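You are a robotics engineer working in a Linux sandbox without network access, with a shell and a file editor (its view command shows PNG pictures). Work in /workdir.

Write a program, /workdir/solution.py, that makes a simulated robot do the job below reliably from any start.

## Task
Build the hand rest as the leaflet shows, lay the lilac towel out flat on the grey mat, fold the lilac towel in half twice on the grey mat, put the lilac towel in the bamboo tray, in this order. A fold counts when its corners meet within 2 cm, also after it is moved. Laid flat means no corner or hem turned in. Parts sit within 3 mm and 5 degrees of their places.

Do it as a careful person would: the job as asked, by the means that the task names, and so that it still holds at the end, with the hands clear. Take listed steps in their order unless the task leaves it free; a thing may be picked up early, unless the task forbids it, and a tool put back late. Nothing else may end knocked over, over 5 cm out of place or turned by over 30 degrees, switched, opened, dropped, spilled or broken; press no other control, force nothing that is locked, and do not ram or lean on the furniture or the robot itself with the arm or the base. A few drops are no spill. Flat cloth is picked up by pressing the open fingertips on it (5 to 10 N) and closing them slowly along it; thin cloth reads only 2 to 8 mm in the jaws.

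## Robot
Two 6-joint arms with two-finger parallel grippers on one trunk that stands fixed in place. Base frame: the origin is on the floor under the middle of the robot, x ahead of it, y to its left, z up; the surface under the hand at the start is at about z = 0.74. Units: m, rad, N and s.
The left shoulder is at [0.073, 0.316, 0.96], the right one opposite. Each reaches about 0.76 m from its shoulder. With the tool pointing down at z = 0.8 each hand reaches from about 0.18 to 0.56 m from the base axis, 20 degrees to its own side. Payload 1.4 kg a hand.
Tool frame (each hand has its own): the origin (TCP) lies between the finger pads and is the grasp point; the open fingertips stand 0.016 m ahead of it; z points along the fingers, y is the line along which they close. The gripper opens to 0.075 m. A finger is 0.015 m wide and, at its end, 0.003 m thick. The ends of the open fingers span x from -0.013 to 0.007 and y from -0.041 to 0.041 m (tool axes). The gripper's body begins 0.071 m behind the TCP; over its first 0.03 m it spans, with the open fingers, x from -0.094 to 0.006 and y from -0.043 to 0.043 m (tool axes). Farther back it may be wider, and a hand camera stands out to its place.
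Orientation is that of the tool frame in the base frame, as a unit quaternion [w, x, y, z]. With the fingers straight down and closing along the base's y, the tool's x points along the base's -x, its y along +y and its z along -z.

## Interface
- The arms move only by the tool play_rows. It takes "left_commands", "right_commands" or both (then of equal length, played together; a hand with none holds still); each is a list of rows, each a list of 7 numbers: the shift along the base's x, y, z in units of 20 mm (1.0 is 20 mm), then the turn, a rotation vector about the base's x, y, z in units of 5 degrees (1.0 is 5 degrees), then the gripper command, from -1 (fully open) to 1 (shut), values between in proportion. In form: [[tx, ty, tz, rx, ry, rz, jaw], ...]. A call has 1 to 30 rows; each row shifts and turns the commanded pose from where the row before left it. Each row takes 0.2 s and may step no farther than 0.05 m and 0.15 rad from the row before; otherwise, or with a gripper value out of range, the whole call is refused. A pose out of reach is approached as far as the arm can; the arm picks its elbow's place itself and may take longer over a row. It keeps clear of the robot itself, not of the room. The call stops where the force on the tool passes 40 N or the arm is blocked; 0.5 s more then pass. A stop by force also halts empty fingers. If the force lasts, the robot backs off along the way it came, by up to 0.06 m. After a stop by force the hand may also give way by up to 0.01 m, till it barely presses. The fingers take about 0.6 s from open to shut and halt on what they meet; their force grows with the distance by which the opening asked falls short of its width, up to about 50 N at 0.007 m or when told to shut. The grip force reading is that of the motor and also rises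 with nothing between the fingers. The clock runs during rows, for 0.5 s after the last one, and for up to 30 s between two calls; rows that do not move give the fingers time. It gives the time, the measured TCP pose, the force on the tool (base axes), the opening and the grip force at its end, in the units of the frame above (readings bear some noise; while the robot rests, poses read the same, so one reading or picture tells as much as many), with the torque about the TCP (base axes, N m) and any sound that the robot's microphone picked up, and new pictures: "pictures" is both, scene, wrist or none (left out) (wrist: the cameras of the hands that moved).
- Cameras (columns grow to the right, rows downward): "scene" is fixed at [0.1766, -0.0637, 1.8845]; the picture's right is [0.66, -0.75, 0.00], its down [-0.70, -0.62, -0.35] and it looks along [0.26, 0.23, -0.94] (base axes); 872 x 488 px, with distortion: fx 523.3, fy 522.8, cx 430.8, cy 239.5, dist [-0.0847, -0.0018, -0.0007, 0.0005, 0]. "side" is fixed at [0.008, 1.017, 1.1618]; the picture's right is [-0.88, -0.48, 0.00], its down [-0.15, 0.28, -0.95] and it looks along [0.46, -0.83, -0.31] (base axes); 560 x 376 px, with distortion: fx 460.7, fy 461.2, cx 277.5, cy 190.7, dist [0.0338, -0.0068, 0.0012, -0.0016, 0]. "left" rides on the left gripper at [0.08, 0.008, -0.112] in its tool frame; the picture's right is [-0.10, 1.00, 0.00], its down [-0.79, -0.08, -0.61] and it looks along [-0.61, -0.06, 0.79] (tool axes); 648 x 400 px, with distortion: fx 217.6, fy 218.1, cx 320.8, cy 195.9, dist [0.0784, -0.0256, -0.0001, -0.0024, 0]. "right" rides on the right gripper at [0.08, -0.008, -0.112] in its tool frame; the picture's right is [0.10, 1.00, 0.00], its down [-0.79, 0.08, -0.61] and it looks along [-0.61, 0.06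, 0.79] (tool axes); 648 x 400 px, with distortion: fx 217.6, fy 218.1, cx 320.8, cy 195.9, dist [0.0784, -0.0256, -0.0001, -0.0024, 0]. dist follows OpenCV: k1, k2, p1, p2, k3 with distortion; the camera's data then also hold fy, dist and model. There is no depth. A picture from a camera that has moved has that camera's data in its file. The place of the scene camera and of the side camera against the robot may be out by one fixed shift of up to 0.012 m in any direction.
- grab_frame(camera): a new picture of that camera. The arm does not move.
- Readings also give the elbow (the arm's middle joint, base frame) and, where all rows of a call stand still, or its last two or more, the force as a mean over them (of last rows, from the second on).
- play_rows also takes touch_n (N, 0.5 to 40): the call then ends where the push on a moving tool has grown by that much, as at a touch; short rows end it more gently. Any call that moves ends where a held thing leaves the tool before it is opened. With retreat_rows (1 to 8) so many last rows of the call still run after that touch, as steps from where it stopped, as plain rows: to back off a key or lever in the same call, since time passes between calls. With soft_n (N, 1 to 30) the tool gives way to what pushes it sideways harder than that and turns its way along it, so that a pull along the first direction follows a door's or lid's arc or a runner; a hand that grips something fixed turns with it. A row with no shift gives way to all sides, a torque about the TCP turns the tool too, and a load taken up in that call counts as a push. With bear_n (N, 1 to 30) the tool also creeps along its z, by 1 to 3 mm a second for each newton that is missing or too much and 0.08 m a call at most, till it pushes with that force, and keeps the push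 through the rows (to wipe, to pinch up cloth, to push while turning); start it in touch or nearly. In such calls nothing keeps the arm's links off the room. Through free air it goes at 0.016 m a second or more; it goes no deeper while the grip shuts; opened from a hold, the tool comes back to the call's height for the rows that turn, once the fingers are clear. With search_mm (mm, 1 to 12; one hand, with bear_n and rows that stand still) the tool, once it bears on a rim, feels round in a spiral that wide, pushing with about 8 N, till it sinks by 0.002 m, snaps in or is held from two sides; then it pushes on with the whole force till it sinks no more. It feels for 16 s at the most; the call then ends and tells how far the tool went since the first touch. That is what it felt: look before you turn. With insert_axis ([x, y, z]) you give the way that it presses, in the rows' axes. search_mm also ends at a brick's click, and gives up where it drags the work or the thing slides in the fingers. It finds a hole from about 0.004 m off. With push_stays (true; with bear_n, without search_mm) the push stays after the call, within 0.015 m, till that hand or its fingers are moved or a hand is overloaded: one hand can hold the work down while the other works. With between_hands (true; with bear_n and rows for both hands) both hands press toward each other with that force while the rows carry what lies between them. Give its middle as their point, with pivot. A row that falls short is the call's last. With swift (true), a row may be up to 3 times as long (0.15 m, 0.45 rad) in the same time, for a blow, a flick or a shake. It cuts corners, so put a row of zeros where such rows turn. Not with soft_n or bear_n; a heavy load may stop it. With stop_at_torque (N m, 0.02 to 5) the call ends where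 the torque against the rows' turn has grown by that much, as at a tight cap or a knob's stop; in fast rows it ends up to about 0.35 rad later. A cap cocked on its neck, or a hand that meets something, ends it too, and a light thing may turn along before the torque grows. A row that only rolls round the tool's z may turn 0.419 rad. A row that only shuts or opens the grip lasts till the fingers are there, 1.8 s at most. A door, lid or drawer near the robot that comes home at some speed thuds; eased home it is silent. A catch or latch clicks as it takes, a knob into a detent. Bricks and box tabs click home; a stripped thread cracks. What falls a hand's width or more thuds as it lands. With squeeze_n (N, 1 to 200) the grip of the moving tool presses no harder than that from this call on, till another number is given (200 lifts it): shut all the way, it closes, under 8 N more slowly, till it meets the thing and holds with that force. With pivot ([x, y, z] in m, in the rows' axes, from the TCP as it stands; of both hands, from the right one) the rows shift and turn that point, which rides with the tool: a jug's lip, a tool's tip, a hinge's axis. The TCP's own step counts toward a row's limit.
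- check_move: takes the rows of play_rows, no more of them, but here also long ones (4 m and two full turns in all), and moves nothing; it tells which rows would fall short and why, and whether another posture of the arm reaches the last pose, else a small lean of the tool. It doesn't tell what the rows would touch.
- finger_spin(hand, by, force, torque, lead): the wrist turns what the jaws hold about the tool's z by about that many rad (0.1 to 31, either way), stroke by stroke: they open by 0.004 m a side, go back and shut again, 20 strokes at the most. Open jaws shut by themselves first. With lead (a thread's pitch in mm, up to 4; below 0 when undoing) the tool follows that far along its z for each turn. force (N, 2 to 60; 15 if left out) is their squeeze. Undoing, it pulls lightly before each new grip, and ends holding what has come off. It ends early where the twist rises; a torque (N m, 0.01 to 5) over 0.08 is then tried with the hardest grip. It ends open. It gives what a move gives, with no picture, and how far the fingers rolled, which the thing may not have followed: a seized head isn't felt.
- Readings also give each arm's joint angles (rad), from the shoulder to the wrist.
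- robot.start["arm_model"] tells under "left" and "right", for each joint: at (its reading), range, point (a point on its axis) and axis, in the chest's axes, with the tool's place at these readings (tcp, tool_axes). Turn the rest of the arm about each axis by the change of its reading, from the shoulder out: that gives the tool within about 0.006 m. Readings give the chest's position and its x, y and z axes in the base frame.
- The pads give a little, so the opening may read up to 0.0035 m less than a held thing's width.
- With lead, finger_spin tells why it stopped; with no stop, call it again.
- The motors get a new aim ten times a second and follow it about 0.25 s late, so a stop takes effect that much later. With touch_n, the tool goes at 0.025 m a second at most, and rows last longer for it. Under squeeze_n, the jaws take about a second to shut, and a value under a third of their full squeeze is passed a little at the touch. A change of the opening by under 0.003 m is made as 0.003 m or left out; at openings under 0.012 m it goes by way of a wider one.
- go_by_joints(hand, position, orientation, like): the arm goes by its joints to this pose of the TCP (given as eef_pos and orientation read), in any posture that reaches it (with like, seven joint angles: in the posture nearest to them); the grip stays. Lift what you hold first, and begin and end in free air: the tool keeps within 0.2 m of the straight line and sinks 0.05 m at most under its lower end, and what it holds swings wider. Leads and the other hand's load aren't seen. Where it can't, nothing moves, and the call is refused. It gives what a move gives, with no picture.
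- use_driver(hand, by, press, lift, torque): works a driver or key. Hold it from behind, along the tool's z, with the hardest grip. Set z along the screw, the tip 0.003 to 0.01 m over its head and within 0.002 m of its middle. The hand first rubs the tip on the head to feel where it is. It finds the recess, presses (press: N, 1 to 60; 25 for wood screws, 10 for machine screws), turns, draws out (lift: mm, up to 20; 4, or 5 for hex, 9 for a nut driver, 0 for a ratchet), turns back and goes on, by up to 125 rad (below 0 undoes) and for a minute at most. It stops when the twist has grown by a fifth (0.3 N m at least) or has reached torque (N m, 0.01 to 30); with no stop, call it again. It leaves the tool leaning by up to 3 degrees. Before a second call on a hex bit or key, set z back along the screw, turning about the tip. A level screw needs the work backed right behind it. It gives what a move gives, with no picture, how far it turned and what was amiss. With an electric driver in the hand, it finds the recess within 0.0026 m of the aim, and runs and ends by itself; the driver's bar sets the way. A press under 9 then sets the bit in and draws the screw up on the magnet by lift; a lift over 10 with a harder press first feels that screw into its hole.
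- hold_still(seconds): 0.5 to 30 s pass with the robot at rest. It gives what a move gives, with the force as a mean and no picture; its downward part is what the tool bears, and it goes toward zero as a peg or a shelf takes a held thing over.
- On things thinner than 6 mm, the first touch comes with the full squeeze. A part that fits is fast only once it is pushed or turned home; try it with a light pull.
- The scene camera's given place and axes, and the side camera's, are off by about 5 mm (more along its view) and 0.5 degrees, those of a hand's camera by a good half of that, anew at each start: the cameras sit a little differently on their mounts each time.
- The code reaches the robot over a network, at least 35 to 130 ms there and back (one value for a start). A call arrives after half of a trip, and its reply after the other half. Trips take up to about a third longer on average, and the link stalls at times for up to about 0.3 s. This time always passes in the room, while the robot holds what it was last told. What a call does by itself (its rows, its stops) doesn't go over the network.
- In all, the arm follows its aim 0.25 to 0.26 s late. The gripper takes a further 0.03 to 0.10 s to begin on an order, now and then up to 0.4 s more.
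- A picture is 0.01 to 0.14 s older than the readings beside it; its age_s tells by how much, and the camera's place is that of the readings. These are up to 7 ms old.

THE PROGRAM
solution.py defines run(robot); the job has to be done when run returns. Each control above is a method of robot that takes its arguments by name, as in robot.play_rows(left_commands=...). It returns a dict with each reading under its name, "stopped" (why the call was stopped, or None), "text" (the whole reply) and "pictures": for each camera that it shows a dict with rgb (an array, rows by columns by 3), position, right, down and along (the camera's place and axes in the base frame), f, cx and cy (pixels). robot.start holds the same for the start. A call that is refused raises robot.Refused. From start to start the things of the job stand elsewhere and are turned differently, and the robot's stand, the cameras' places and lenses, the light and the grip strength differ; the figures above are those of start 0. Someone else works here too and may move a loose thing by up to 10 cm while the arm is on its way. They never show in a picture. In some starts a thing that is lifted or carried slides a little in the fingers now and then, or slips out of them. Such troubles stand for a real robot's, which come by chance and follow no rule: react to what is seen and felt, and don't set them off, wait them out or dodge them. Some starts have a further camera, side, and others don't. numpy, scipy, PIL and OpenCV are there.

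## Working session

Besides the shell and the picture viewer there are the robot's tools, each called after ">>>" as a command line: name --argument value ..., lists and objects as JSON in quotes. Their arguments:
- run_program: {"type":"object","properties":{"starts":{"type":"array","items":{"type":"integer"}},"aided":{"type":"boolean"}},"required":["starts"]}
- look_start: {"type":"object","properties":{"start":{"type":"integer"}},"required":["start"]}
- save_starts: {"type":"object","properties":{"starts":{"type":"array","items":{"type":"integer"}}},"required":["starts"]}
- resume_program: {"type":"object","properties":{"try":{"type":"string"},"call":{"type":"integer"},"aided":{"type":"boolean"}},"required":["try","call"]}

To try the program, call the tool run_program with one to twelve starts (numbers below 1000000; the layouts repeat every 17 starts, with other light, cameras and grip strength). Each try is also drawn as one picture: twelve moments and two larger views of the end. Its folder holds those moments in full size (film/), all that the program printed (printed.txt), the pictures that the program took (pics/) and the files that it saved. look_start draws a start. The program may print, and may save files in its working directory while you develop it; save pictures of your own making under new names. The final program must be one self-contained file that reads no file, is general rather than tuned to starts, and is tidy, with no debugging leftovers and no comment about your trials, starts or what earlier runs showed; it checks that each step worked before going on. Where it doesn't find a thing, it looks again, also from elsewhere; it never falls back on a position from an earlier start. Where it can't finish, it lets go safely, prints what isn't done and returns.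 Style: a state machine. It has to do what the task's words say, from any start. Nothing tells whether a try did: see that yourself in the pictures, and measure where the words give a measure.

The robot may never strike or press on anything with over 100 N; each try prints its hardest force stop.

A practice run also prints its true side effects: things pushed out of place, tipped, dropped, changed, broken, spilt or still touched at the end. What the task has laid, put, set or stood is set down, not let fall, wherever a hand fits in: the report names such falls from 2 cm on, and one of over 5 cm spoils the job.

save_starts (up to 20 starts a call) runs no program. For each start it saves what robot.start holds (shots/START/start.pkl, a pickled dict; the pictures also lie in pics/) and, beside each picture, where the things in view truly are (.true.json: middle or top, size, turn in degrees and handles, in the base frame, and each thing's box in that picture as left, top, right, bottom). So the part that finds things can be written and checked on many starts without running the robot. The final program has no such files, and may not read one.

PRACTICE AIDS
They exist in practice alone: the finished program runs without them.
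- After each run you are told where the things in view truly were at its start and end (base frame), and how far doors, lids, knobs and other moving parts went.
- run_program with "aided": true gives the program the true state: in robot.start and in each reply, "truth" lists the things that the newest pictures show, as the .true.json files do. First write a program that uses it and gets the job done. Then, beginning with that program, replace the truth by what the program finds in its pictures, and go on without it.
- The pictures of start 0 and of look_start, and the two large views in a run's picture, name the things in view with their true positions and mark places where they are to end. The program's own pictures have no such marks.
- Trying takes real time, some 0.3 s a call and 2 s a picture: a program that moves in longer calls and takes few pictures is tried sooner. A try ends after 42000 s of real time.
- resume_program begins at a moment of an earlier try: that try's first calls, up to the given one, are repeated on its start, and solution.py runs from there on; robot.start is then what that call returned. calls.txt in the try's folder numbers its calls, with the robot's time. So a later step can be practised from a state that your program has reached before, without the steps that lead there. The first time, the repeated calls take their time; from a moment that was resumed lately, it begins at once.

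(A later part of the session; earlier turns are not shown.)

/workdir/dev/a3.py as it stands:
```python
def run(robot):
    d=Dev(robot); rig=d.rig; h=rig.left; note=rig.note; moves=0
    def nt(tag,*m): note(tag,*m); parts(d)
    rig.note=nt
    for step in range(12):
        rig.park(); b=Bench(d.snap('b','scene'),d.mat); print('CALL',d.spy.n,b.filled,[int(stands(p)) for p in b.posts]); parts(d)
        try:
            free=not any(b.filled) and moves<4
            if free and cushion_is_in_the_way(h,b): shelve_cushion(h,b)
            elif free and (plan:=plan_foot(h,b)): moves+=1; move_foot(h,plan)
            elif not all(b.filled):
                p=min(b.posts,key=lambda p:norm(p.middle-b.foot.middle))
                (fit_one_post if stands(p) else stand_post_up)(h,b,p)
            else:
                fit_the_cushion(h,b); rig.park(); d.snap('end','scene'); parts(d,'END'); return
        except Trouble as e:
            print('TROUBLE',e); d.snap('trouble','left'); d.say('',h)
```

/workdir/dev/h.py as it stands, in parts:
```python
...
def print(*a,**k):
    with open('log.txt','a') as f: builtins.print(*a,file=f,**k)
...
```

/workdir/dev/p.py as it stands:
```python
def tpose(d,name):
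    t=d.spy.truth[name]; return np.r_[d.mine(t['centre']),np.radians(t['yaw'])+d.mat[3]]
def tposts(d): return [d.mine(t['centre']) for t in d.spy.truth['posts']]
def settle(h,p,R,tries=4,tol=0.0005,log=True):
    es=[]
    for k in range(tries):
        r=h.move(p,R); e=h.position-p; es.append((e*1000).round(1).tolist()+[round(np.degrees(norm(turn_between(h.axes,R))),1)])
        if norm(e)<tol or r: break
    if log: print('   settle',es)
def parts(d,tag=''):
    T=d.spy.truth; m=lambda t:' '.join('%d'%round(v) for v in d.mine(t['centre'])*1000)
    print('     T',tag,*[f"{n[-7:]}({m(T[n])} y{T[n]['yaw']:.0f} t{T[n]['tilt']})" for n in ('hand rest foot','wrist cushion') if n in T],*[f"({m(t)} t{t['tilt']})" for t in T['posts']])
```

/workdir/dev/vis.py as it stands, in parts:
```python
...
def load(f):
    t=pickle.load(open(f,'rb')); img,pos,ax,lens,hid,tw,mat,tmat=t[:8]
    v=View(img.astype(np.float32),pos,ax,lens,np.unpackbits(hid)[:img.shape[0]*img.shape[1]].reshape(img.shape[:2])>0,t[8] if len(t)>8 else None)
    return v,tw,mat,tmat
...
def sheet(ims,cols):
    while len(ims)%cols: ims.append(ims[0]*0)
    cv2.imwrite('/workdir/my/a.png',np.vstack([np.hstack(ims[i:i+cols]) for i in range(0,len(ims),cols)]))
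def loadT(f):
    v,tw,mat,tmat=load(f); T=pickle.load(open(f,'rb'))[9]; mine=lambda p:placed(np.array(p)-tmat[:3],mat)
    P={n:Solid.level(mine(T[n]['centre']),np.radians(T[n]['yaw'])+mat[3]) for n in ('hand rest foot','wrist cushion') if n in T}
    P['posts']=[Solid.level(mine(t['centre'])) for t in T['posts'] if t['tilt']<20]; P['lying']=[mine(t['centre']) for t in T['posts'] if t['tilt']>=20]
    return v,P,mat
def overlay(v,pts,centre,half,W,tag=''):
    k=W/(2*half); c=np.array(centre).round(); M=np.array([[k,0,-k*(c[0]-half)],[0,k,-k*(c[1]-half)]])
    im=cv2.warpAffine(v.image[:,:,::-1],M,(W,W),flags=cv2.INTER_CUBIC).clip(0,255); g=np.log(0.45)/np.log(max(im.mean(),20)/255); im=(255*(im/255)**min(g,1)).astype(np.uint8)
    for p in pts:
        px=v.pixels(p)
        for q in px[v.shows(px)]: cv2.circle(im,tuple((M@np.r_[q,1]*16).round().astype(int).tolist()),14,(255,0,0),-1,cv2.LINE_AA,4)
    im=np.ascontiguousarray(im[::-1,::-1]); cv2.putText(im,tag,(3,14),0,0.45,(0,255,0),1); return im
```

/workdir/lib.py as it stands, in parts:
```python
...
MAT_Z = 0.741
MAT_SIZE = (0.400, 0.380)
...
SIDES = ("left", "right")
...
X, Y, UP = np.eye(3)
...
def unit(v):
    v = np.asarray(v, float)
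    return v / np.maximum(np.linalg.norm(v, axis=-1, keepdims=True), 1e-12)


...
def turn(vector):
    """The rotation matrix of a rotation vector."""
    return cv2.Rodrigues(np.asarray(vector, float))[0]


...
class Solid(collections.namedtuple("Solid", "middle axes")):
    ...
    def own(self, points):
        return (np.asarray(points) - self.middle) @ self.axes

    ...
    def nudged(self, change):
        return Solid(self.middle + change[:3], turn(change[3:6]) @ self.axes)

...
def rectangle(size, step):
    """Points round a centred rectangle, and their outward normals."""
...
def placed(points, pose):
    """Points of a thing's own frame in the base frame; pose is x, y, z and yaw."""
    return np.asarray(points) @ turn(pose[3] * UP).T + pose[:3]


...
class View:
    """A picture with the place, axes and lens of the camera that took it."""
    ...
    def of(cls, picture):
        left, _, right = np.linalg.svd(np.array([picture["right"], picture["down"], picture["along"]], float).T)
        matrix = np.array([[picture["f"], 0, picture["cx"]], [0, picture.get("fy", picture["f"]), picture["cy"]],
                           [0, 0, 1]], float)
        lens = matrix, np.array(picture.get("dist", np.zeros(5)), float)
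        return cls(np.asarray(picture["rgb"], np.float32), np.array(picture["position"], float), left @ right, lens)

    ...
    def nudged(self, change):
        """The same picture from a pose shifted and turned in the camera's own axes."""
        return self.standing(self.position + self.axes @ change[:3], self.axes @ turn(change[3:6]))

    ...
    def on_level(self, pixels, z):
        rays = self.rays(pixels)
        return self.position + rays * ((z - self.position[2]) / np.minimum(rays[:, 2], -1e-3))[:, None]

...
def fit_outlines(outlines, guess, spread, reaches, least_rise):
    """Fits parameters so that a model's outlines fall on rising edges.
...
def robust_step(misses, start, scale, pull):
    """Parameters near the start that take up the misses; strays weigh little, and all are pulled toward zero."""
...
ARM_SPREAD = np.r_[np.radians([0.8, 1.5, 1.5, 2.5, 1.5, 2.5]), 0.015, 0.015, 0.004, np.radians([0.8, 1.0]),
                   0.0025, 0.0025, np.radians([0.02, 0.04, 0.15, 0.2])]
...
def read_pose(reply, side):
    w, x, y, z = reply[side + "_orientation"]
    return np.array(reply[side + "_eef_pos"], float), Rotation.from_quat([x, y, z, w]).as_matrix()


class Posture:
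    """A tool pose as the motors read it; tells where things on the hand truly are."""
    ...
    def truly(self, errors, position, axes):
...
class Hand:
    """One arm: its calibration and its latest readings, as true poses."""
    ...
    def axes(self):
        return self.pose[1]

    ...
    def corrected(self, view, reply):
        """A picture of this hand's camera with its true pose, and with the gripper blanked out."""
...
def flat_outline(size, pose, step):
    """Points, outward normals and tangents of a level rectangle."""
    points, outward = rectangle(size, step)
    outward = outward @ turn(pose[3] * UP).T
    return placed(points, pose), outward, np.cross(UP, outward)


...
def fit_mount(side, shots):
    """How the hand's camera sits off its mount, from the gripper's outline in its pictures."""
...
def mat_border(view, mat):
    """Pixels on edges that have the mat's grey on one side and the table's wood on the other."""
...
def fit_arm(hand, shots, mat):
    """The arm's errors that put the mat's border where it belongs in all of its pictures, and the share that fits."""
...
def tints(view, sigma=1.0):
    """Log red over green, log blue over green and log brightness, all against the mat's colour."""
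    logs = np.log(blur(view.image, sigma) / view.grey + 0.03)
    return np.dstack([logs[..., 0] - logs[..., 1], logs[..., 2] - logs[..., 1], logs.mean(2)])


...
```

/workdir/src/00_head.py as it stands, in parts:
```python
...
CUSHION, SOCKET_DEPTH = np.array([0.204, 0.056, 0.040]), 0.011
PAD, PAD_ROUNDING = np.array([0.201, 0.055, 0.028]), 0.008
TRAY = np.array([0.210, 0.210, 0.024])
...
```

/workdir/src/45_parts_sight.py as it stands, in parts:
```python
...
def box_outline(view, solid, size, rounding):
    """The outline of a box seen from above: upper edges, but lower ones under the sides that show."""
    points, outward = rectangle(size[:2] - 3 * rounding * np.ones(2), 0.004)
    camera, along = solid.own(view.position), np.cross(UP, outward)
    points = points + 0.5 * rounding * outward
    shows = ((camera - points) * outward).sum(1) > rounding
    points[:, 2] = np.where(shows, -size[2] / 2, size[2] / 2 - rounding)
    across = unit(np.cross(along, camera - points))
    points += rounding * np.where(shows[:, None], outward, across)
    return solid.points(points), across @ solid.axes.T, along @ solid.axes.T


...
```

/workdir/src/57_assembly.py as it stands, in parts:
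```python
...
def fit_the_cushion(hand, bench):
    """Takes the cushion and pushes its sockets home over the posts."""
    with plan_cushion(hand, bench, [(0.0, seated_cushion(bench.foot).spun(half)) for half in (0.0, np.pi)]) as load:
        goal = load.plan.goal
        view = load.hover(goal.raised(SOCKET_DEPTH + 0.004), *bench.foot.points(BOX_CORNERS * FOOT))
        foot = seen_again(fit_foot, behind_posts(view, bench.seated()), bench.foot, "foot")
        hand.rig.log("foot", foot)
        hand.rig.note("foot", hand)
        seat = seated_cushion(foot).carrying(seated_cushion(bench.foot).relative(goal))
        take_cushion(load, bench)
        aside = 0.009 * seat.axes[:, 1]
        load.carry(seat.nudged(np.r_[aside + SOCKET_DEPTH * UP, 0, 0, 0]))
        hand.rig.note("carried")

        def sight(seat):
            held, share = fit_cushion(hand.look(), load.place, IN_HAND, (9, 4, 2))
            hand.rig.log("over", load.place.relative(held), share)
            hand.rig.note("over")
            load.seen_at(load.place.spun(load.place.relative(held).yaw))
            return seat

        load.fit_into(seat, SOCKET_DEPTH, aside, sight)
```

View /workdir/my/a.png

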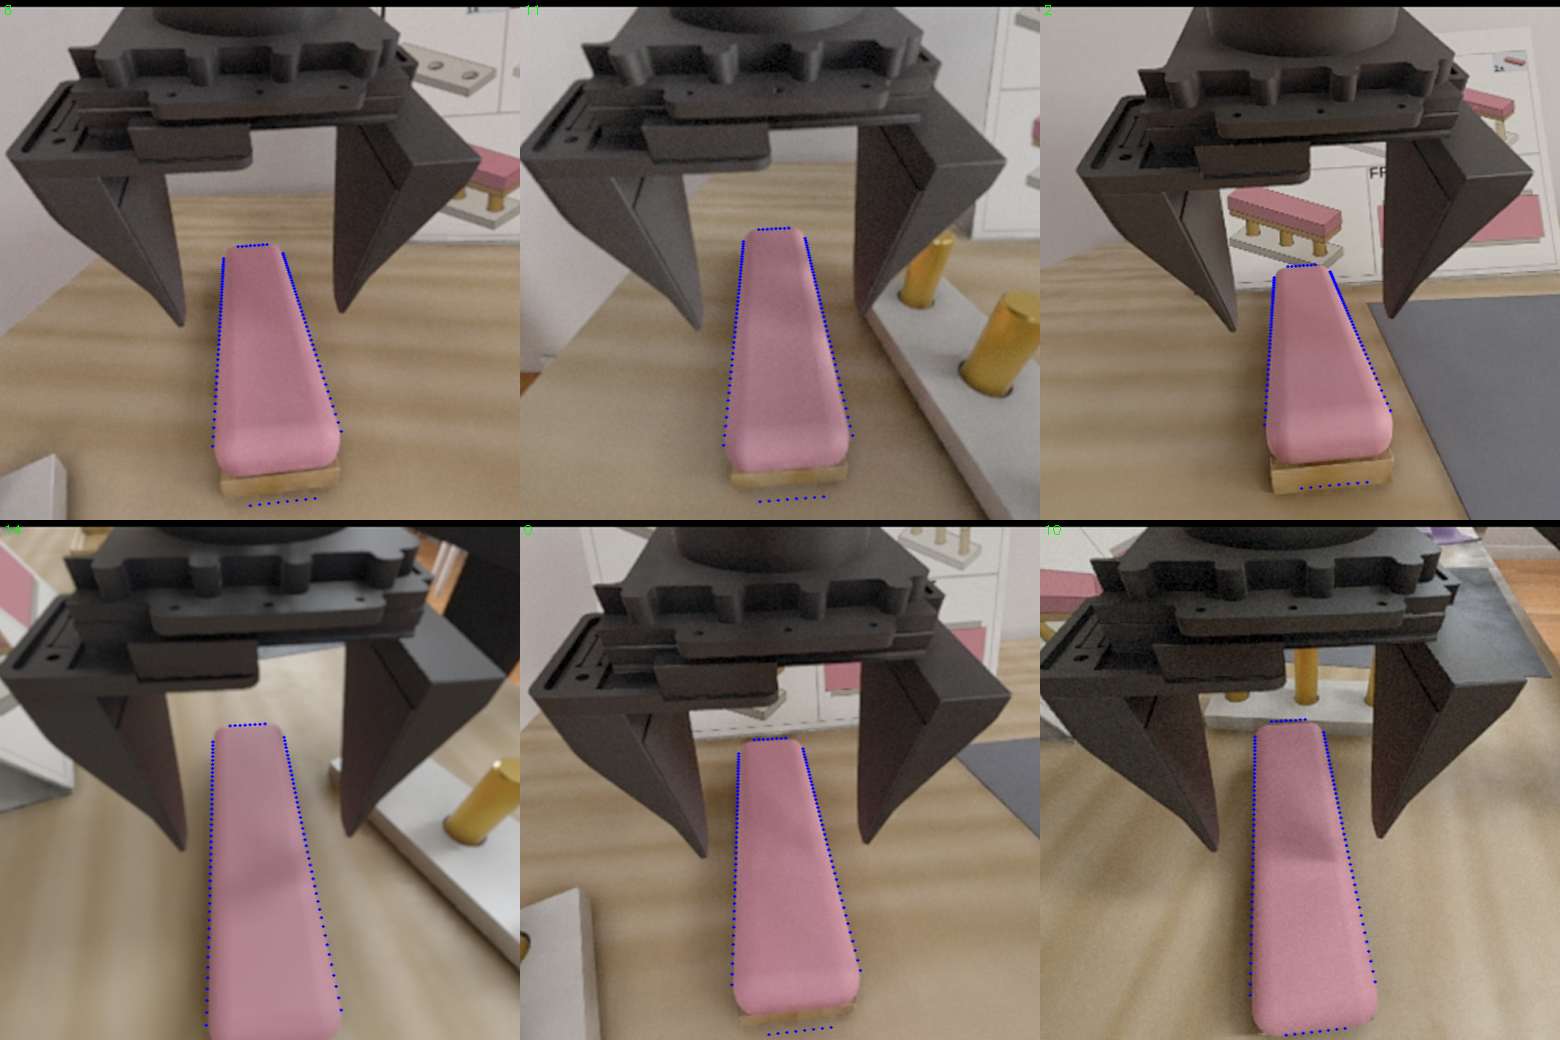

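```bash
cd /workdir; cat > dev/t_cu2.py <<'E'
from vis import *
def pad_outline(view,solid,L,W,top,bot,r):
    points,outward=rectangle(np.array([0.201,0.055])-0.026,0.004); points=points/np.array([0.201-0.026,0.055-0.026,1])
    points=points*np.where(outward!=0,np.array([L,W,0])-2*r,np.array([L,W,0])-2.6*r)
    cam,along=solid.own(view.position),np.cross(UP,outward)
    shows=((cam-points)*outward).sum(1)>r
    points[:,2]=np.where(shows,bot+r,top-r); across=unit(np.cross(along,cam-points))
    return solid.points(points+r*across),across@solid.axes.T,along@solid.axes.T
D=[]
for f in sorted(glob.glob('/workdir/runs/027_start*/s*_cushion_left.pkl')):
    if sum(d[3]==f.split('/')[-2] for d in D): continue
    v,P,mat=loadT(f); t=tints(v,0.9); D.append((v,-t[...,0]-t[...,1],P['wrist cushion'],f.split('/')[-2]))
def outl(x): return [(v,s,*pad_outline(v,c.nudged(x[5+6*i:11+6*i]),*x[:5])) for i,(v,s,c,_) in enumerate(D)]
x=np.r_[0.198,0.055,0.02,-0.008,0.009,np.zeros(6*len(D))]
sp=np.r_[0.01,0.004,0.0005,0.004,0.004,np.tile([0.003,0.003,0.002,0.004,0.004,0.02],len(D))]
for it in range(2):
    y,sh=fit_outlines(outl,np.r_[x[:5],np.zeros(6*len(D))],sp,(24,14,9,4,2,2),0.03); x=y; print(x[:5]*1000,sh)
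for i,d in enumerate(D): print(d[3],(d[2].axes.T@x[5+6*i:8+6*i]*1000).round(1),np.degrees(x[8+6*i:11+6*i]).round(1))
sheet([overlay(o[0],[o[2]],(324,215),190,400) for o in outl(x)],4)
E
python3 dev/t_cu2.py
```

```text
[202.888  57.022  19.919  -3.143   9.673] 0.9705882352941176
[203.324  57.105  19.856  -2.069   9.779] 0.9741532976827094
027_start0 [1.4 2.1 1. ] [-0.  -0.1  0. ]
027_start10 [-0.2 -0.4 -1.2] [-0.2 -0.  -0.5]
027_start11 [-0.6 -0.5  0.9] [-0.   0.2 -0.2]
027_start13 [-1.5 -3.9 -0.4] [ 0.   0.  -0.6]
027_start14 [-4.3  2.6  0.1] [ 0.2 -0.   0.2]
027_start16 [ 0.2  1.3 -1.3] [-0.   0.  -0.2]
027_start2 [-0.8  0.1  0.7] [-0.   0.1 -0.1]
027_start4 [ 1.1 -1.3  2.3] [ 0.1 -0.1 -0.1]
027_start6 [-1.3  0.5 -2.2] [-0.   0.1 -0.1]
027_start7 [ 2.5 -1.3 -1.3] [ 0.1 -0.2 -0.6]
027_start9 [-2.3  0.7  0.6] [ 0.1  0.1 -0.1]
```

View /workdir/my/a.png

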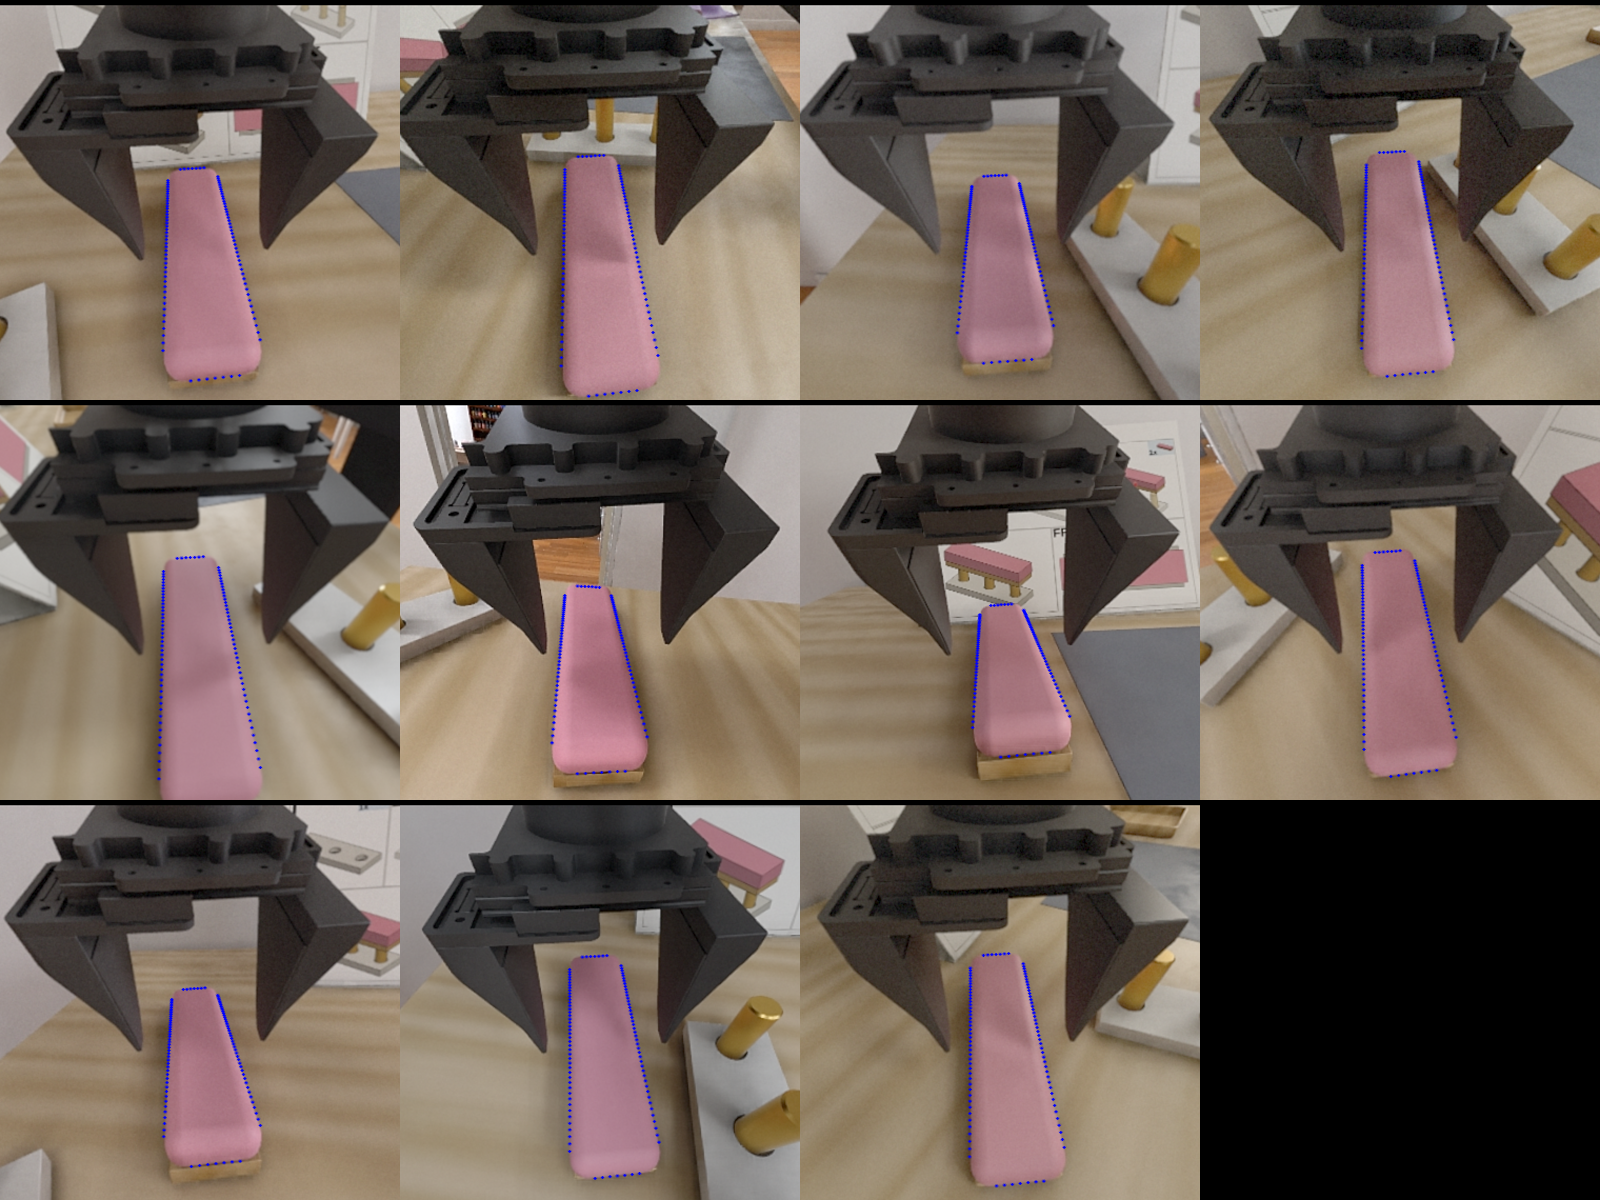

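```bash
cd /workdir; python3 - <<'E'
p='src/45_parts_sight.py'; s=open(p).read()
s=s.replace('''    points[:, 2] = np.where(shows, -size[2] / 2, size[2] / 2 - rounding)
    across = unit(np.cross(along, camera - points))
    points += rounding * np.where(shows[:, None], outward, across)
    return solid.points(points), across @ solid.axes.T, along @ solid.axes.T''','''    points[:, 2] = np.where(shows, -1, 1) * (size[2] / 2 - rounding)
    across = unit(np.cross(along, camera - points))
    return solid.points(points + rounding * across), across @ solid.axes.T, along @ solid.axes.T''')
s=s.replace('"""The outline of a box seen from above: upper edges','"""The outline of a rounded box seen from above: upper edges')
open(p,'w').write(s)
p='src/00_head.py'; s=open(p).read()
s=s.replace("np.array([0.201, 0.055, 0.028]), 0.008","np.array([0.2035, 0.057, 0.022]), 0.0098")
open(p,'w').write(s)
p='src/57_assembly.py'; s=open(p).read()
s=s.replace("aside = 0.009 * seat.axes[:, 1]","aside = 0.015 * seat.axes[:, 1]")
open(p,'w').write(s)
E
./build.sh dev/h.py dev/p.py dev/a3.py; grep -n "post <\|post None\|TROUBLE\|CALL" runs/027_start1/log.txt | cut -c1-200 | head -12; ls runs/027_start1/s*trouble*.png | head -2
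```

```text
1840 solution.py
5:CALL 45 [False, False, False] [1, 1, 1]
13:CALL 66 [False, False, False] [1, 1, 1]
15:[68] post <378.9 376.0 772.6 | -0.0 0.0 0.0> plan(from <366.9 374.8 772.5 | 0.0 0.0 13.7> to <468.0 612.2 780.1 | 0.0 0.0 -52.6> lift 0.06 cost 0.00 w 0.021)
35:CALL 107 [False, False, True] [1, 1]
37:[109] post <330.1 339.8 772.5 | 0.0 -0.0 -0.0> plan(from <312.9 338.8 772.5 | 0.0 0.0 8.7> to <413.3 567.8 780.0 | 0.0 0.0 37.2> lift 0.035 cost 0.00 w 0.021)
38:TROUBLE the post is not where it was
40:CALL 112 [False, False, True] [1, 1]
42:[114] post <330.5 339.1 772.5 | 0.0 0.0 -0.0> plan(from <312.9 338.8 772.5 | 0.0 0.0 8.7> to <413.4 567.8 780.0 | 0.0 0.0 37.2> lift 0.035 cost 0.00 w 0.021)
43:TROUBLE the post is not where it was
45:CALL 117 [False, False, True] [1, 1]
47:[119] post <330.3 338.7 772.5 | 0.0 -0.0 -0.0> plan(from <312.9 338.8 772.5 | 0.0 0.0 8.7> to <413.4 567.8 780.0 | 0.0 0.0 37.2> lift 0.035 cost 0.00 w 0.021)
48:TROUBLE the post is not where it was
runs/027_start1/s11_trouble_left.png
runs/027_start1/s13_trouble_left.png
```

```bash
cd /workdir; sed -n 1,20p runs/027_start1/log.txt | cut -c1-190; grep -h "^cal" runs/027_start*/log.txt | awk '{printf "%.2f ",$3}'; cat > /tmp/z.py <<'E'
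import sys; sys.path.insert(0,'/workdir/dev')
from vis import *
D=pickle.load(open('/workdir/runs/004_start1/data.pkl','rb')); T={t['name']:t for t in D[0][3]}; tm=np.r_[T['grey mat']['top'],0]
shots=[(View.of(d[2]),d[1]) for d in D if d[0]=='left']
h=Hand(None,'left'); h.mount,s1=fit_mount('left',shots); h.errors,s2=fit_arm(h,shots,tm); print((h.errors/ARM_SPREAD).round(1),s2)
ims=[]
for raw,rep in shots:
    v=h.corrected(raw,rep); b=mat_border(v,tm); im=overlay(v,[flat_outline(MAT_SIZE,tm,0.01)[0]],(324,200),324,520)[100:420]; ims.append(im)
    loc=v.on_level(b,MAT_Z)-tm[:3]; e=(np.abs(loc[:,:2])-np.array(MAT_SIZE)/2).max(1); print(len(b),np.percentile(e*1000,[5,25,50,75,95]).round(1))
sheet(ims,3)
E
python3 /tmp/z.py
```

```text
left 10 views
cal 0.95 0.8666666666666667
right 10 views
cal 0.95 0.9566666666666667
CALL 45 [False, False, False] [1, 1, 1]
     T  st foot(497 266 750 y-171 t1) cushion(516 440 760 y7 t0) (367 374 772 t0) (589 353 772 t0) (312 338 772 t0)
[47] share foot 0.9724 [-0.6 -2.3 -0.6]
[47] foot <497.0 264.0 748.4 | -0.1 0.6 8.9> plan(from <497.6 266.3 749.0 | 0.0 0.0 8.9> to <408.9 560.8 749.0 | 0.0 0.0 38.9> lift 0.09 cost 0.10 w 0.069)
[54 t=81.9 real=80] took   l p=[494 263 743] w=69.7 f=[-1  0  2]
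     T  st foot(497 266 750 y-171 t1) cushion(516 440 760 y7 t0) (367 374 772 t0) (589 353 772 t0) (312 338 772 t0)
[57 t=87.3 real=88] carried   l p=[407 562 836] w=69.7 f=[-3 -2 -6]
     T  st foot(410 568 844 y-141 t1) cushion(516 440 760 y7 t0) (367 374 772 t0) (589 353 772 t0) (312 338 772 t0)
CALL 66 [False, False, False] [1, 1, 1]
     T  st foot(414 566 749 y-141 t0) cushion(516 440 760 y7 t0) (367 374 772 t0) (589 353 772 t0) (312 338 772 t0)
[68] post <378.9 376.0 772.6 | -0.0 0.0 0.0> plan(from <366.9 374.8 772.5 | 0.0 0.0 13.7> to <468.0 612.2 780.1 | 0.0 0.0 -52.6> lift 0.06 cost 0.00 w 0.021)
[75 t=111.6 real=114] took   l p=[376 375 779] w=21.0 f=[0 0 2]
     T  st foot(414 566 749 y-141 t0) cushion(516 440 760 y7 t0) (367 374 773 t0) (589 353 772 t0) (312 338 772 t0)
[83] rim -0.005823
[85] share foot 0.9098 [  3.9 -10.6  -4.6]
[85] over <417.6 557.5 744.5 | 0.0 0.5 38.9> <-1.7 0.5 -5.1 | 0.0 0.0 0.0>
0.94 0.99 0.87 0.96 0.98 0.99 0.97 0.94 0.96 0.96 0.99 0.99 0.90 0.99 0.98 0.99 0.99 0.97 0.99 0.99 0.99 1.00 0.96 1.00 [ 0.9  0.6 -0.7  2.   0.7 -0.7  1.   0.1  1.2 -0.8  0.3 -1.  -1.4  0.9  0.8  0.7  0. ] 0.81
475 [-8.  -1.3  0.2  3.4  3.8]
558 [-1.3 -0.3 -0.   0.2 18.2]
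557 [ 0.7  1.3  8.1  8.3 27.4]
349 [-1.2 -0.7 -0.3  0.1  0.6]
516 [-0.7  0.4  0.9  1.6  5.3]
577 [-2.4 -1.2 -0.3 -0.   2.8]
405 [-2.1 -1.4 -0.3  0.5  1. ]
422 [-0.6 -0.3  0.   0.2  0.5]
```

View /workdir/my/a.png

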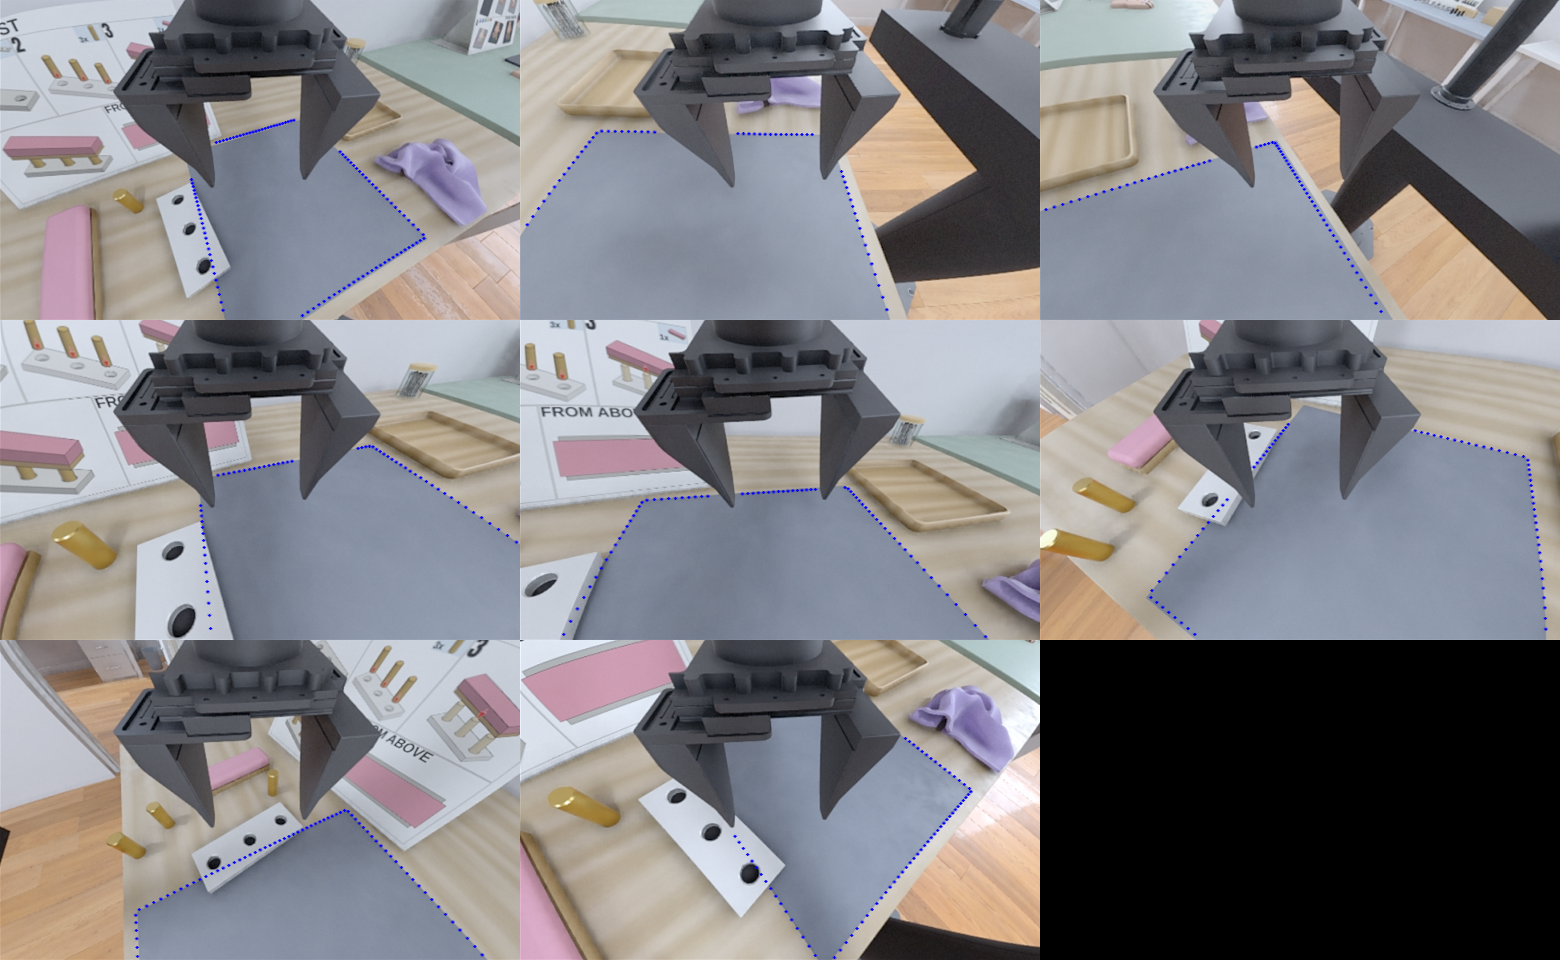

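```bash
cd /workdir; ls runs/027_start1/pics | head -8; cat runs/027_start1/pics/$(ls runs/027_start1/pics | grep left.json | sed -n 2p); sed -n 1,45p runs/027_start1/texts.txt | cut -c1-160; python3 -c "
import pickle;s=pickle.load(open('shots/1/start.pkl','rb'));print(s['arm_model']['left'])"
```

```text
000_left.json
000_left.png
000_right.json
000_right.png
000_scene.json
000_scene.png
000_side.json
000_side.png
{"position": [0.3446, 0.1945, 1.0851], "right": [0.4507, 0.8927, 0.0046], "down": [0.6373, -0.3254, 0.6986], "along": [0.625, -0.3119, -0.7155], "f": 217.6, "cx": 320.8, "cy": 195.9, "fy": 218.1, "dist": [0.0784, -0.0256, -0.0001, -0.0024, 0], "model": "radial", "age_s": 0.04}--- 1 play_rows {'left_commands': 20, 'right_commands': 20}
time: 4.7
left_eef_pos: [0.1299, 0.5807, 0.9825]
left_orientation: [0.001, -0.604, 0.797, 0.003]
left_force: [0.1, -0.3, 0.2]
left_moment: [0.01, 0.02, -0.01]
left_width: 0.075
left_finger_force: 0.0
left_joint angles: [-1.321, 0.227, 0.0, 1.56, 1.347, 1.574, -0.024]
left_elbow: [0.08, 0.377, 1.217]
right_eef_pos: [0.1296, -0.5806, 0.981]
right_orientation: [0.004, 0.605, 0.796, -0.002]
right_force: [0.0, -1.2, 0.4]
right_moment: [0.02, 0.03, -0.02]
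right_width: 0.075
right_finger_force: 0.0
right_joint angles: [-1.325, 0.223, 0.0, 1.571, 1.339, 1.569, -0.024]
right_elbow: [0.0791, -0.3761, 1.217]
left joints allow a turn about the tool's z of: [2.094, -2.094]
right joints allow a turn about the tool's z of: [2.094, -2.094]
chest position: [-0.0, -0.0, 0.9601]
chest axes: [[1.0, -0.0001, 0.0], [0.0001, 1.0, 0.0], [0.0, 0.0, 1.0]]
--- 2 grab_frame {'camera': 'scene'}
taken
--- 3 play_rows {'left_commands': 17}
time: 9.2
left_eef_pos: [0.4267, 0.1534, 0.9831]
left_orientation: [0.056, 0.185, 0.981, -0.014]
left_force: [-2.1, 0.4, -0.9]
left_moment: [-0.03, 0.02, 0.02]
left_width: 0.075
left_finger_force: 0.1
left_joint angles: [0.377, 0.572, 0.0, 1.059, 1.395, 1.566, 0.005]
left_elbow: [0.211, 0.24, 1.1821]
right_eef_pos: [0.1293, -0.5804, 0.9808]
right_orientation: [0.003, 0.605, 0.796, -0.003]
right_force: [-0.2, -0.1, -1.3]
right_moment: [-0.04, 0.01, 0.0]
right_width: 0.075
right_finger_force: 0.0
right_joint angles: [-1.325, 0.223, 0.0, 1.571, 1.339, 1.569, -0.024]
right_elbow: [0.0791, -0.3761, 1.217]
left joints allow a turn about the tool's z of: [2.094, -2.094]
chest position: [-0.0, -0.0, 0.9601]
chest axes: [[1.0, 0.0, 0.0], [0.0, 1.0, 0.0], [0.0, 0.0, 1.0]]
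{'at': [-0.78714, 0.41504, 0.0, 1.40656, 1.31284, 1.57952, -0.78365], 'range': [[-2.58309, 3.01942], [-1.53589, 2.05949], [0.0, 0.0], [0.03491, 3.05433], [-1.53589, 1.53589], [0.03491, 3.10669], [-2.05949, 2.05949]], 'point': [[0.06, 0.3, -0.0409], [0.0741, 0.3141, 0.0], [0.0741, 0.3141, 0.0], [0.1493, 0.3896, 0.2416], [0.3273, 0.5682, 0.2389], [0.3555, 0.5966, 0.1652], [0.3276, 0.569, 0.1296]], 'axis': [[0.0, 0.0, -1.0], [-0.7084, 0.7058, 0.0], [0.0, 0.0, 0.0], [-0.7084, 0.7058, 0.0], [-0.7084, 0.7058, 0.0], [0.7058, 0.7084, 0.007], [0.0012, -0.0111, 0.9999]], 'slides': [False, False, False, False, False, False, False], 'tcp': [0.2835, 0.5703, -0.0014], 'tool_axes': [[-1.0, -0.0036, 0.0011], [-0.0036, 0.9999, 0.0111], [-0.0012, 0.0111, -0.9999]]}
```

```bash
cd /workdir; ls runs/027_start1/pics | sed -n 9,16p; cat > dev/mkcal.py <<'E'
from vis import *
import json,re
OUT={}
for d in glob.glob(f'/workdir/runs/{sys.argv[1]}_start*'):
    k=int(d.split('start')[-1]); mat=pickle.load(open(f'/workdir/my/cal_{k}.pkl','rb'))[0]
    blocks=open(d+'/texts.txt').read().split('--- ')[1:]; pics=sorted(p for p in glob.glob(d+'/pics/*.json') if not os.path.basename(p).startswith('000'))
    rep={}; shots={s:[] for s in SIDES}; i=0
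    for b in blocks:
        if 'grab_frame' in b.split('\n')[0]:
            cam=re.search(r"'camera': '(\w+)'",b)[1]; j=json.load(open(pics[i])); assert cam in pics[i]; j['rgb']=cv2.imread(pics[i][:-4]+'png')[:,:,::-1]; i+=1
            if cam=='scene' and i>1: break
            if cam in SIDES: shots[cam].append((View.of(j),dict(rep)))
        else:
            for m in re.finditer(r'^(\w+_(?:eef_pos|orientation|width)): (.*)$',b,re.M): rep[m[1]]=json.loads(m[2])
    for s in SIDES:
        h=Hand(None,s); h.mount,_=fit_mount(s,shots[s]); parts=[]
        for raw,reply in shots[s]:
            border=mat_border(h.corrected(raw,reply),mat)
            if len(border)>30:
                view=raw.nudged(h.mount); rays=view.rays(border[np.linspace(0,len(border)-1,150).astype(int)])@view.axes
                parts.append((read_pose(reply,s),view.position,view.axes,rays))
        OUT[k,s]=(mat,parts)
pickle.dump(OUT,open('/workdir/my/calset.pkl','wb')); print(len(OUT))
E
python3 dev/mkcal.py 027; cat > dev/t_cal3.py <<'E'
from vis import *
S=pickle.load(open('/workdir/my/calset.pkl','rb'))
def fit(key,extra,spread,leave=None):
    mat,parts=S[key]; side=key[1]
    corners=placed(np.array([[1,1,0],[-1,1,0],[-1,-1,0],[1,-1,0]])*[*MAT_SIZE,0]/2,mat)
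    Ps=[Posture(side,*p[0]) for p in parts]; qs=[P.q.copy() for P in Ps]
    def per(x):
        out=[]
        for i,(P,(rd,pos,ax,rays)) in enumerate(zip(Ps,parts)):
            dq,dm=extra(x[17:]*spread,qs[i],P.load,qs[i]-qs[i-1] if i else 0*qs[i]); e=x[:17]*ARM_SPREAD; e[:6]+=dq
            p,a=P.truly(e,pos+ax@dm[:3],ax@turn(dm[3:])); planes=unit(np.cross(corners-p,np.roll(corners,-1,0)-p)); out.append((rays@a.T@planes.T).max(1)*217.6)
        return out
    m=lambda x:np.concatenate([o for i,o in enumerate(per(x)) if i!=leave]); x=np.zeros(17+len(spread))
    for sc in (12,12,12,4,4,1.5,1.5,0.7,0.7): x=robust_step(m,x,sc,1.5)
    return x,per(x)
Z=np.zeros(6); r=np.radians
M={'base':(lambda y,q,l,d:(Z,Z),np.zeros(0)),
'play g':(lambda y,q,l,d:(y*np.tanh(l/0.05),Z),r([0,0.3,0.3,0.5,0.5,0.0])),
'play dir':(lambda y,q,l,d:(y*np.tanh(d/0.02),Z),r([0.3]*6)),
'gain':(lambda y,q,l,d:(y*(q-[0,0.6,1.2,1.2,0,0]),Z),np.full(6,0.015)),
'mount':(lambda y,q,l,d:(Z,y),np.array([2e-3]*3+[4e-3]*3)),
'sin':(lambda y,q,l,d:(y[:6]*np.sin(2*q)+y[6:]*np.cos(2*q),Z),r([0.4]*12)),
}
if __name__=='__main__':
  for n,(ex,sp) in M.items():
    R=[fit(k,ex,sp) for k in sorted(S)]; sh=[np.mean(np.abs(np.concatenate(p))<1.0) for x,p in R]
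    print(n,'%.3f'%np.mean(sh),' '.join('%.0f'%(100*s) for s in sh)); X=np.array([x for x,p in R]); print('   mean',X.mean(0)[17:].round(1),'rms',np.sqrt((X**2).mean(0))[17:].round(1))
    if n=='base': print(X.mean(0).round(1),X.std(0).round(1))
E
python3 dev/t_cal3.py
```

```text
002_scene.json
002_scene.png
004_left.json
004_left.png
007_left.json
007_left.png
009_left.json
009_left.png
24
base 0.937 93 91 85 93 91 94 90 94 96 99 97 99 93 99 93 93 97 86 95 92 97 96 89 98
   mean [] rms []
[ 0.2  0.5 -0.4  0.4 -0.   0.2  0.3  0.   0.2  0.1 -0.8 -0.4 -0.4  0.3  0.2  0.7  0. ] [0.5 0.5 0.8 1.  0.9 0.8 1.1 0.7 0.9 0.4 0.4 1.5 0.7 0.7 0.4 0.8 0. ]
play g 0.939 94 91 84 95 97 94 93 93 97 99 95 99 92 99 93 94 97 86 93 93 96 96 89 96
   mean [ 0.   0.1 -0.   0.1  0.3  0. ] rms [0.  0.1 0.2 0.2 0.9 0. ]
play dir 0.960 94 97 86 96 95 97 99 96 97 99 96 100 89 100 96 98 97 94 96 96 98 99 89 99
   mean [ 0.1 -0.3 -0.1 -0.1 -0.4 -0.4] rms [0.2 0.3 0.2 0.2 0.5 0.5]
gain 0.941 92 91 85 92 91 94 96 94 97 98 97 100 92 100 92 96 97 87 93 93 97 97 89 98
   mean [-0.1  0.1  0.1 -0.2 -0.1 -0.2] rms [0.3 0.4 0.6 0.3 0.4 0.2]
mount 0.957 94 95 85 98 97 96 95 94 98 99 98 99 93 100 97 97 97 94 94 95 99 99 91 96
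   mean [ 0.  -0.2 -0.7 -1.   0.2  0.1] rms [0.6 0.4 0.9 1.  0.6 0.6]
sin 0.952 93 94 87 96 96 95 94 95 97 99 96 100 94 100 95 98 97 93 94 92 97 94 93 98
   mean [ 0.1  0.9 -0.   0.1 -0.2 -0.5  0.1  0.  -0.   0.2 -0.  -0. ] rms [0.4 1.1 0.6 0.6 0.4 0.5 0.3 0.5 0.8 0.6 0.2 0.3]
```

```bash
cd /workdir; cat > /tmp/z.py <<'E'
import sys; sys.path.insert(0,'/workdir/dev')
from t_cal3 import *
for key in [(1,'left'),(6,'left'),(16,'left'),(11,'right')]:
    x,p=fit(key,*M['base']); mat,parts=S[key]; print(key,x.round(1))
    corners=placed(np.array([[1,1,0],[-1,1,0],[-1,-1,0],[1,-1,0]])*[*MAT_SIZE,0]/2,mat)
    for (rd,pos,ax,rays),res in zip(parts,p):
        P=Posture(key[1],*rd); p0,a0=P.truly(x*ARM_SPREAD,pos,ax)
        def m(y):
            pp=p0+y[:3]*0.01; a=turn(y[3:]*0.02)@a0; planes=unit(np.cross(corners-pp,np.roll(corners,-1,0)-pp)); return (rays@a.T@planes.T).max(1)*217.6
        y=np.zeros(6)
        for sc in (8,4,2,1,0.7): y=robust_step(m,y,sc,1.0)
        print('  q',P.q.round(2),'fit %.2f -> %.2f'%(np.mean(abs(res)<1),np.mean(abs(m(y))<1)),(y[:3]*10).round(1),np.degrees(y[3:]*0.02).round(1))
E
python3 /tmp/z.py
```

```text
(1, 'left') [ 0.7  2.5 -3.9  2.9  0.7 -0.8  1.2  0.3  3.3 -0.9 -0.  -6.3 -2.9  2.2 -0.1  0.6  0. ]
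  q [-0.38  0.57  1.06  1.39  0.01 -0.  ] fit 0.77 -> 0.99 [-4.   0.5  1.2] [ 0.1 -0.7  0.2]
  q [-0.75  1.    0.79  1.34  0.    0.82] fit 0.59 -> 0.91 [-1.2 -5.6 -0.9] [-0.1 -0.1  0.1]
  q [-0.75  0.63  1.15  1.4   0.    1.3 ] fit 0.90 -> 0.90 [ 0.7 -0.1 -0.2] [-0.  -0.   0.1]
  q [-0.25  1.04  0.69  1.16 -0.01  0.01] fit 1.00 -> 1.00 [-2.4  1.5  1. ] [ 0.  -0.1 -0.3]
  q [-0.44  0.95  0.85  0.89  0.01 -0.28] fit 1.00 -> 1.00 [-3.5 -1.6 -0.4] [ 0.3 -0.4 -0.2]
  q [-0.38  0.83  1.11  1.19  0.   -0.92] fit 0.88 -> 1.00 [-2.  -1.1 -0.4] [ 0.3 -0.6  0.1]
  q [-0.12  0.76  0.93  1.4   0.   -1.3 ] fit 0.53 -> 0.99 [-2.8 -0.5  2.1] [ 0.5 -0.1  0.2]
  q [-0.27  0.97  0.93  1.41  0.01  0.36] fit 0.97 -> 0.97 [-2.2 -0.4  1.2] [ 0.1 -0.3  0.3]
  q [0.36 0.5  1.34 1.39 0.   1.79] fit 0.96 -> 1.00 [-3.3  0.2  2.6] [ 0.2 -0.5  0.2]
(6, 'left') [-0.4  0.4 -0.5  1.  -0.8  0.8  1.5 -0.3 -0.4 -0.2 -0.7 -0.4 -1.   0.5  0.3  1.9  0.1]
  q [-0.43  0.5   1.17  1.41  0.   -0.01] fit 0.97 -> 0.97 [-2.5 -1.   0.6] [ 0.1 -0.3  0. ]
  q [-0.81  0.9   1.    1.25  0.    0.83] fit 1.00 -> 1.00 [ 0.2 -1.   0.5] [0.  0.  0.1]
  q [-0.82  0.59  1.22  1.42  0.01  1.3 ] fit 0.94 -> 0.94 [ 0.8  0.1 -0.1] [0.  0.1 0.1]
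  q [-0.28  1.04  0.71  1.28 -0.    0.01] fit 1.00 -> 1.00 [-1.2  0.   0.1] [ 0.  -0.1  0. ]
  q [-0.47  0.8   1.12  0.77  0.01 -0.28] fit 1.00 -> 1.00 [-0.9 -0.1 -0.7] [-0.  -0.2 -0.2]
  q [-0.43  0.71  1.31  1.1  -0.   -0.91] fit 0.83 -> 1.00 [-3.1 -3.1 -0.3] [ 0.4 -0.1 -0.1]
  q [-0.14  0.68  1.06  1.41 -0.   -1.3 ] fit 1.00 -> 1.00 [-1.7 -2.2  0.1] [ 0.4 -0.2  0.1]
  q [-0.31  0.93  1.04  1.44  0.01  0.35] fit 0.91 -> 1.00 [ 0.  -0.   1.5] [ 0.2 -0.1  0.3]
  q [ 0.17  0.44  1.6   1.1  -0.    1.48] fit 1.00 -> 1.00 [-0.4 -0.3  0.5] [0.  0.  0.1]
  q [0.38 0.36 1.54 1.32 0.01 1.79] fit 0.97 -> 1.00 [0.8 0.2 0.3] [ 0.  -0.1  0.1]
(16, 'left') [ 0.2  0.3 -0.3  2.2 -0.7 -0.1  0.9  1.1  1.  -0.2 -0.7 -3.   0.9  1.4  0.7  0.4  0. ]
  q [-0.1   0.34  1.41  1.4   0.   -0.02] fit 0.98 -> 0.98 [-1.7 -0.2  0.6] [-0.  -0.3  0. ]
  q [-0.6   0.52  1.63  0.98 -0.01  0.82] fit 0.93 -> 0.93 [-0.5  1.7  0. ] [-0.3 -0.1  0. ]
  q [-0.57  0.34  1.6   1.4   0.02  1.27] fit 0.95 -> 0.95 [ 1.   0.5 -0.9] [-0.1  0.2 -0.1]
  q [-0.02  0.82  1.12  1.09  0.    0.01] fit 0.71 -> 1.00 [-6.3 -0.4  0.7] [ 0.1 -0.   0.1]
  q [-0.25  0.53  1.57  0.59  0.01 -0.28] fit 1.00 -> 1.00 [-1.1 -1.4 -0.4] [ 0.2 -0.1 -0.1]
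  q [-0.14  0.48  1.7   0.95 -0.01 -0.91] fit 1.00 -> 1.00 [-0.6 -0.9  0.1] [ 0.1 -0.1 -0.2]
  q [ 0.16  0.59  1.19  1.42 -0.01 -1.29] fit 1.00 -> 1.00 [ 0.3 -0.4  0.3] [0.1 0.1 0.1]
  q [0.02 0.8  1.29 1.34 0.01 0.35] fit 0.66 -> 0.91 [-1.3  1.6  1. ] [ 0.  -0.1  0.3]
  q [ 0.48  0.59  1.38  1.18 -0.    1.49] fit 0.65 -> 0.97 [ 2.6 -0.9 -0.3] [-0.  -0.3  0.1]
  q [0.68 0.58 1.23 1.4  0.01 1.8 ] fit 1.00 -> 1.00 [-0.   0.1 -0.1] [ 0.  -0.1 -0.1]
(11, 'right') [ 0.2  0.5  0.3  1.4 -0.8 -0.8  1.1 -0.5  1.   1.  -1.  -1.7 -1.   1.2  0.9  1.2  0.1]
  q [0.55 0.52 1.13 1.42 0.   0.  ] fit 0.60 -> 0.98 [-3.2  1.5  3.1] [-0.2 -0.3  0.2]
  q [ 0.91  1.    0.79  1.34  0.   -0.83] fit 1.00 -> 1.00 [1.7 0.  0.3] [0.1 0.2 0. ]
  q [ 0.93  0.63  1.15  1.41 -0.01 -1.3 ] fit 0.96 -> 0.97 [ 2.9 -1.3  0.3] [ 0.   0.2 -0.2]
  q [ 0.38  1.01  0.76  1.26  0.   -0.01] fit 0.71 -> 1.00 [-9.3  1.3  1.2] [-0.2  0.   0.4]
  q [ 0.56  0.83  1.05  0.8  -0.01  0.28] fit 0.63 -> 1.00 [-3.5  0.5 -1.4] [-0.4 -0.5  0.3]
  q [ 0.54  0.76  1.24  1.13 -0.    0.92] fit 0.83 -> 1.00 [-1.7  4.8  0.4] [-0.7 -0.4  0.3]
  q [0.25 0.68 1.06 1.42 0.01 1.3 ] fit 0.91 -> 1.00 [-2.3  6.5  0.8] [-1.1 -0.4  0.2]
  q [ 0.44  0.91  1.08  1.42 -0.01 -0.35] fit 0.95 -> 0.95 [0.3 1.  3.9] [-0.4 -0.1 -0. ]
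  q [-0.05  0.34  1.74  1.06  0.   -1.48] fit 1.00 -> 1.00 [ 0.9 -0.1  0.7] [-0.   0.1 -0.2]
  q [-0.27  0.24  1.7   1.3  -0.01 -1.77] fit 0.99 -> 1.00 [-0.1 -2.7  4.1] [-0.2  0.1 -0.2]
```

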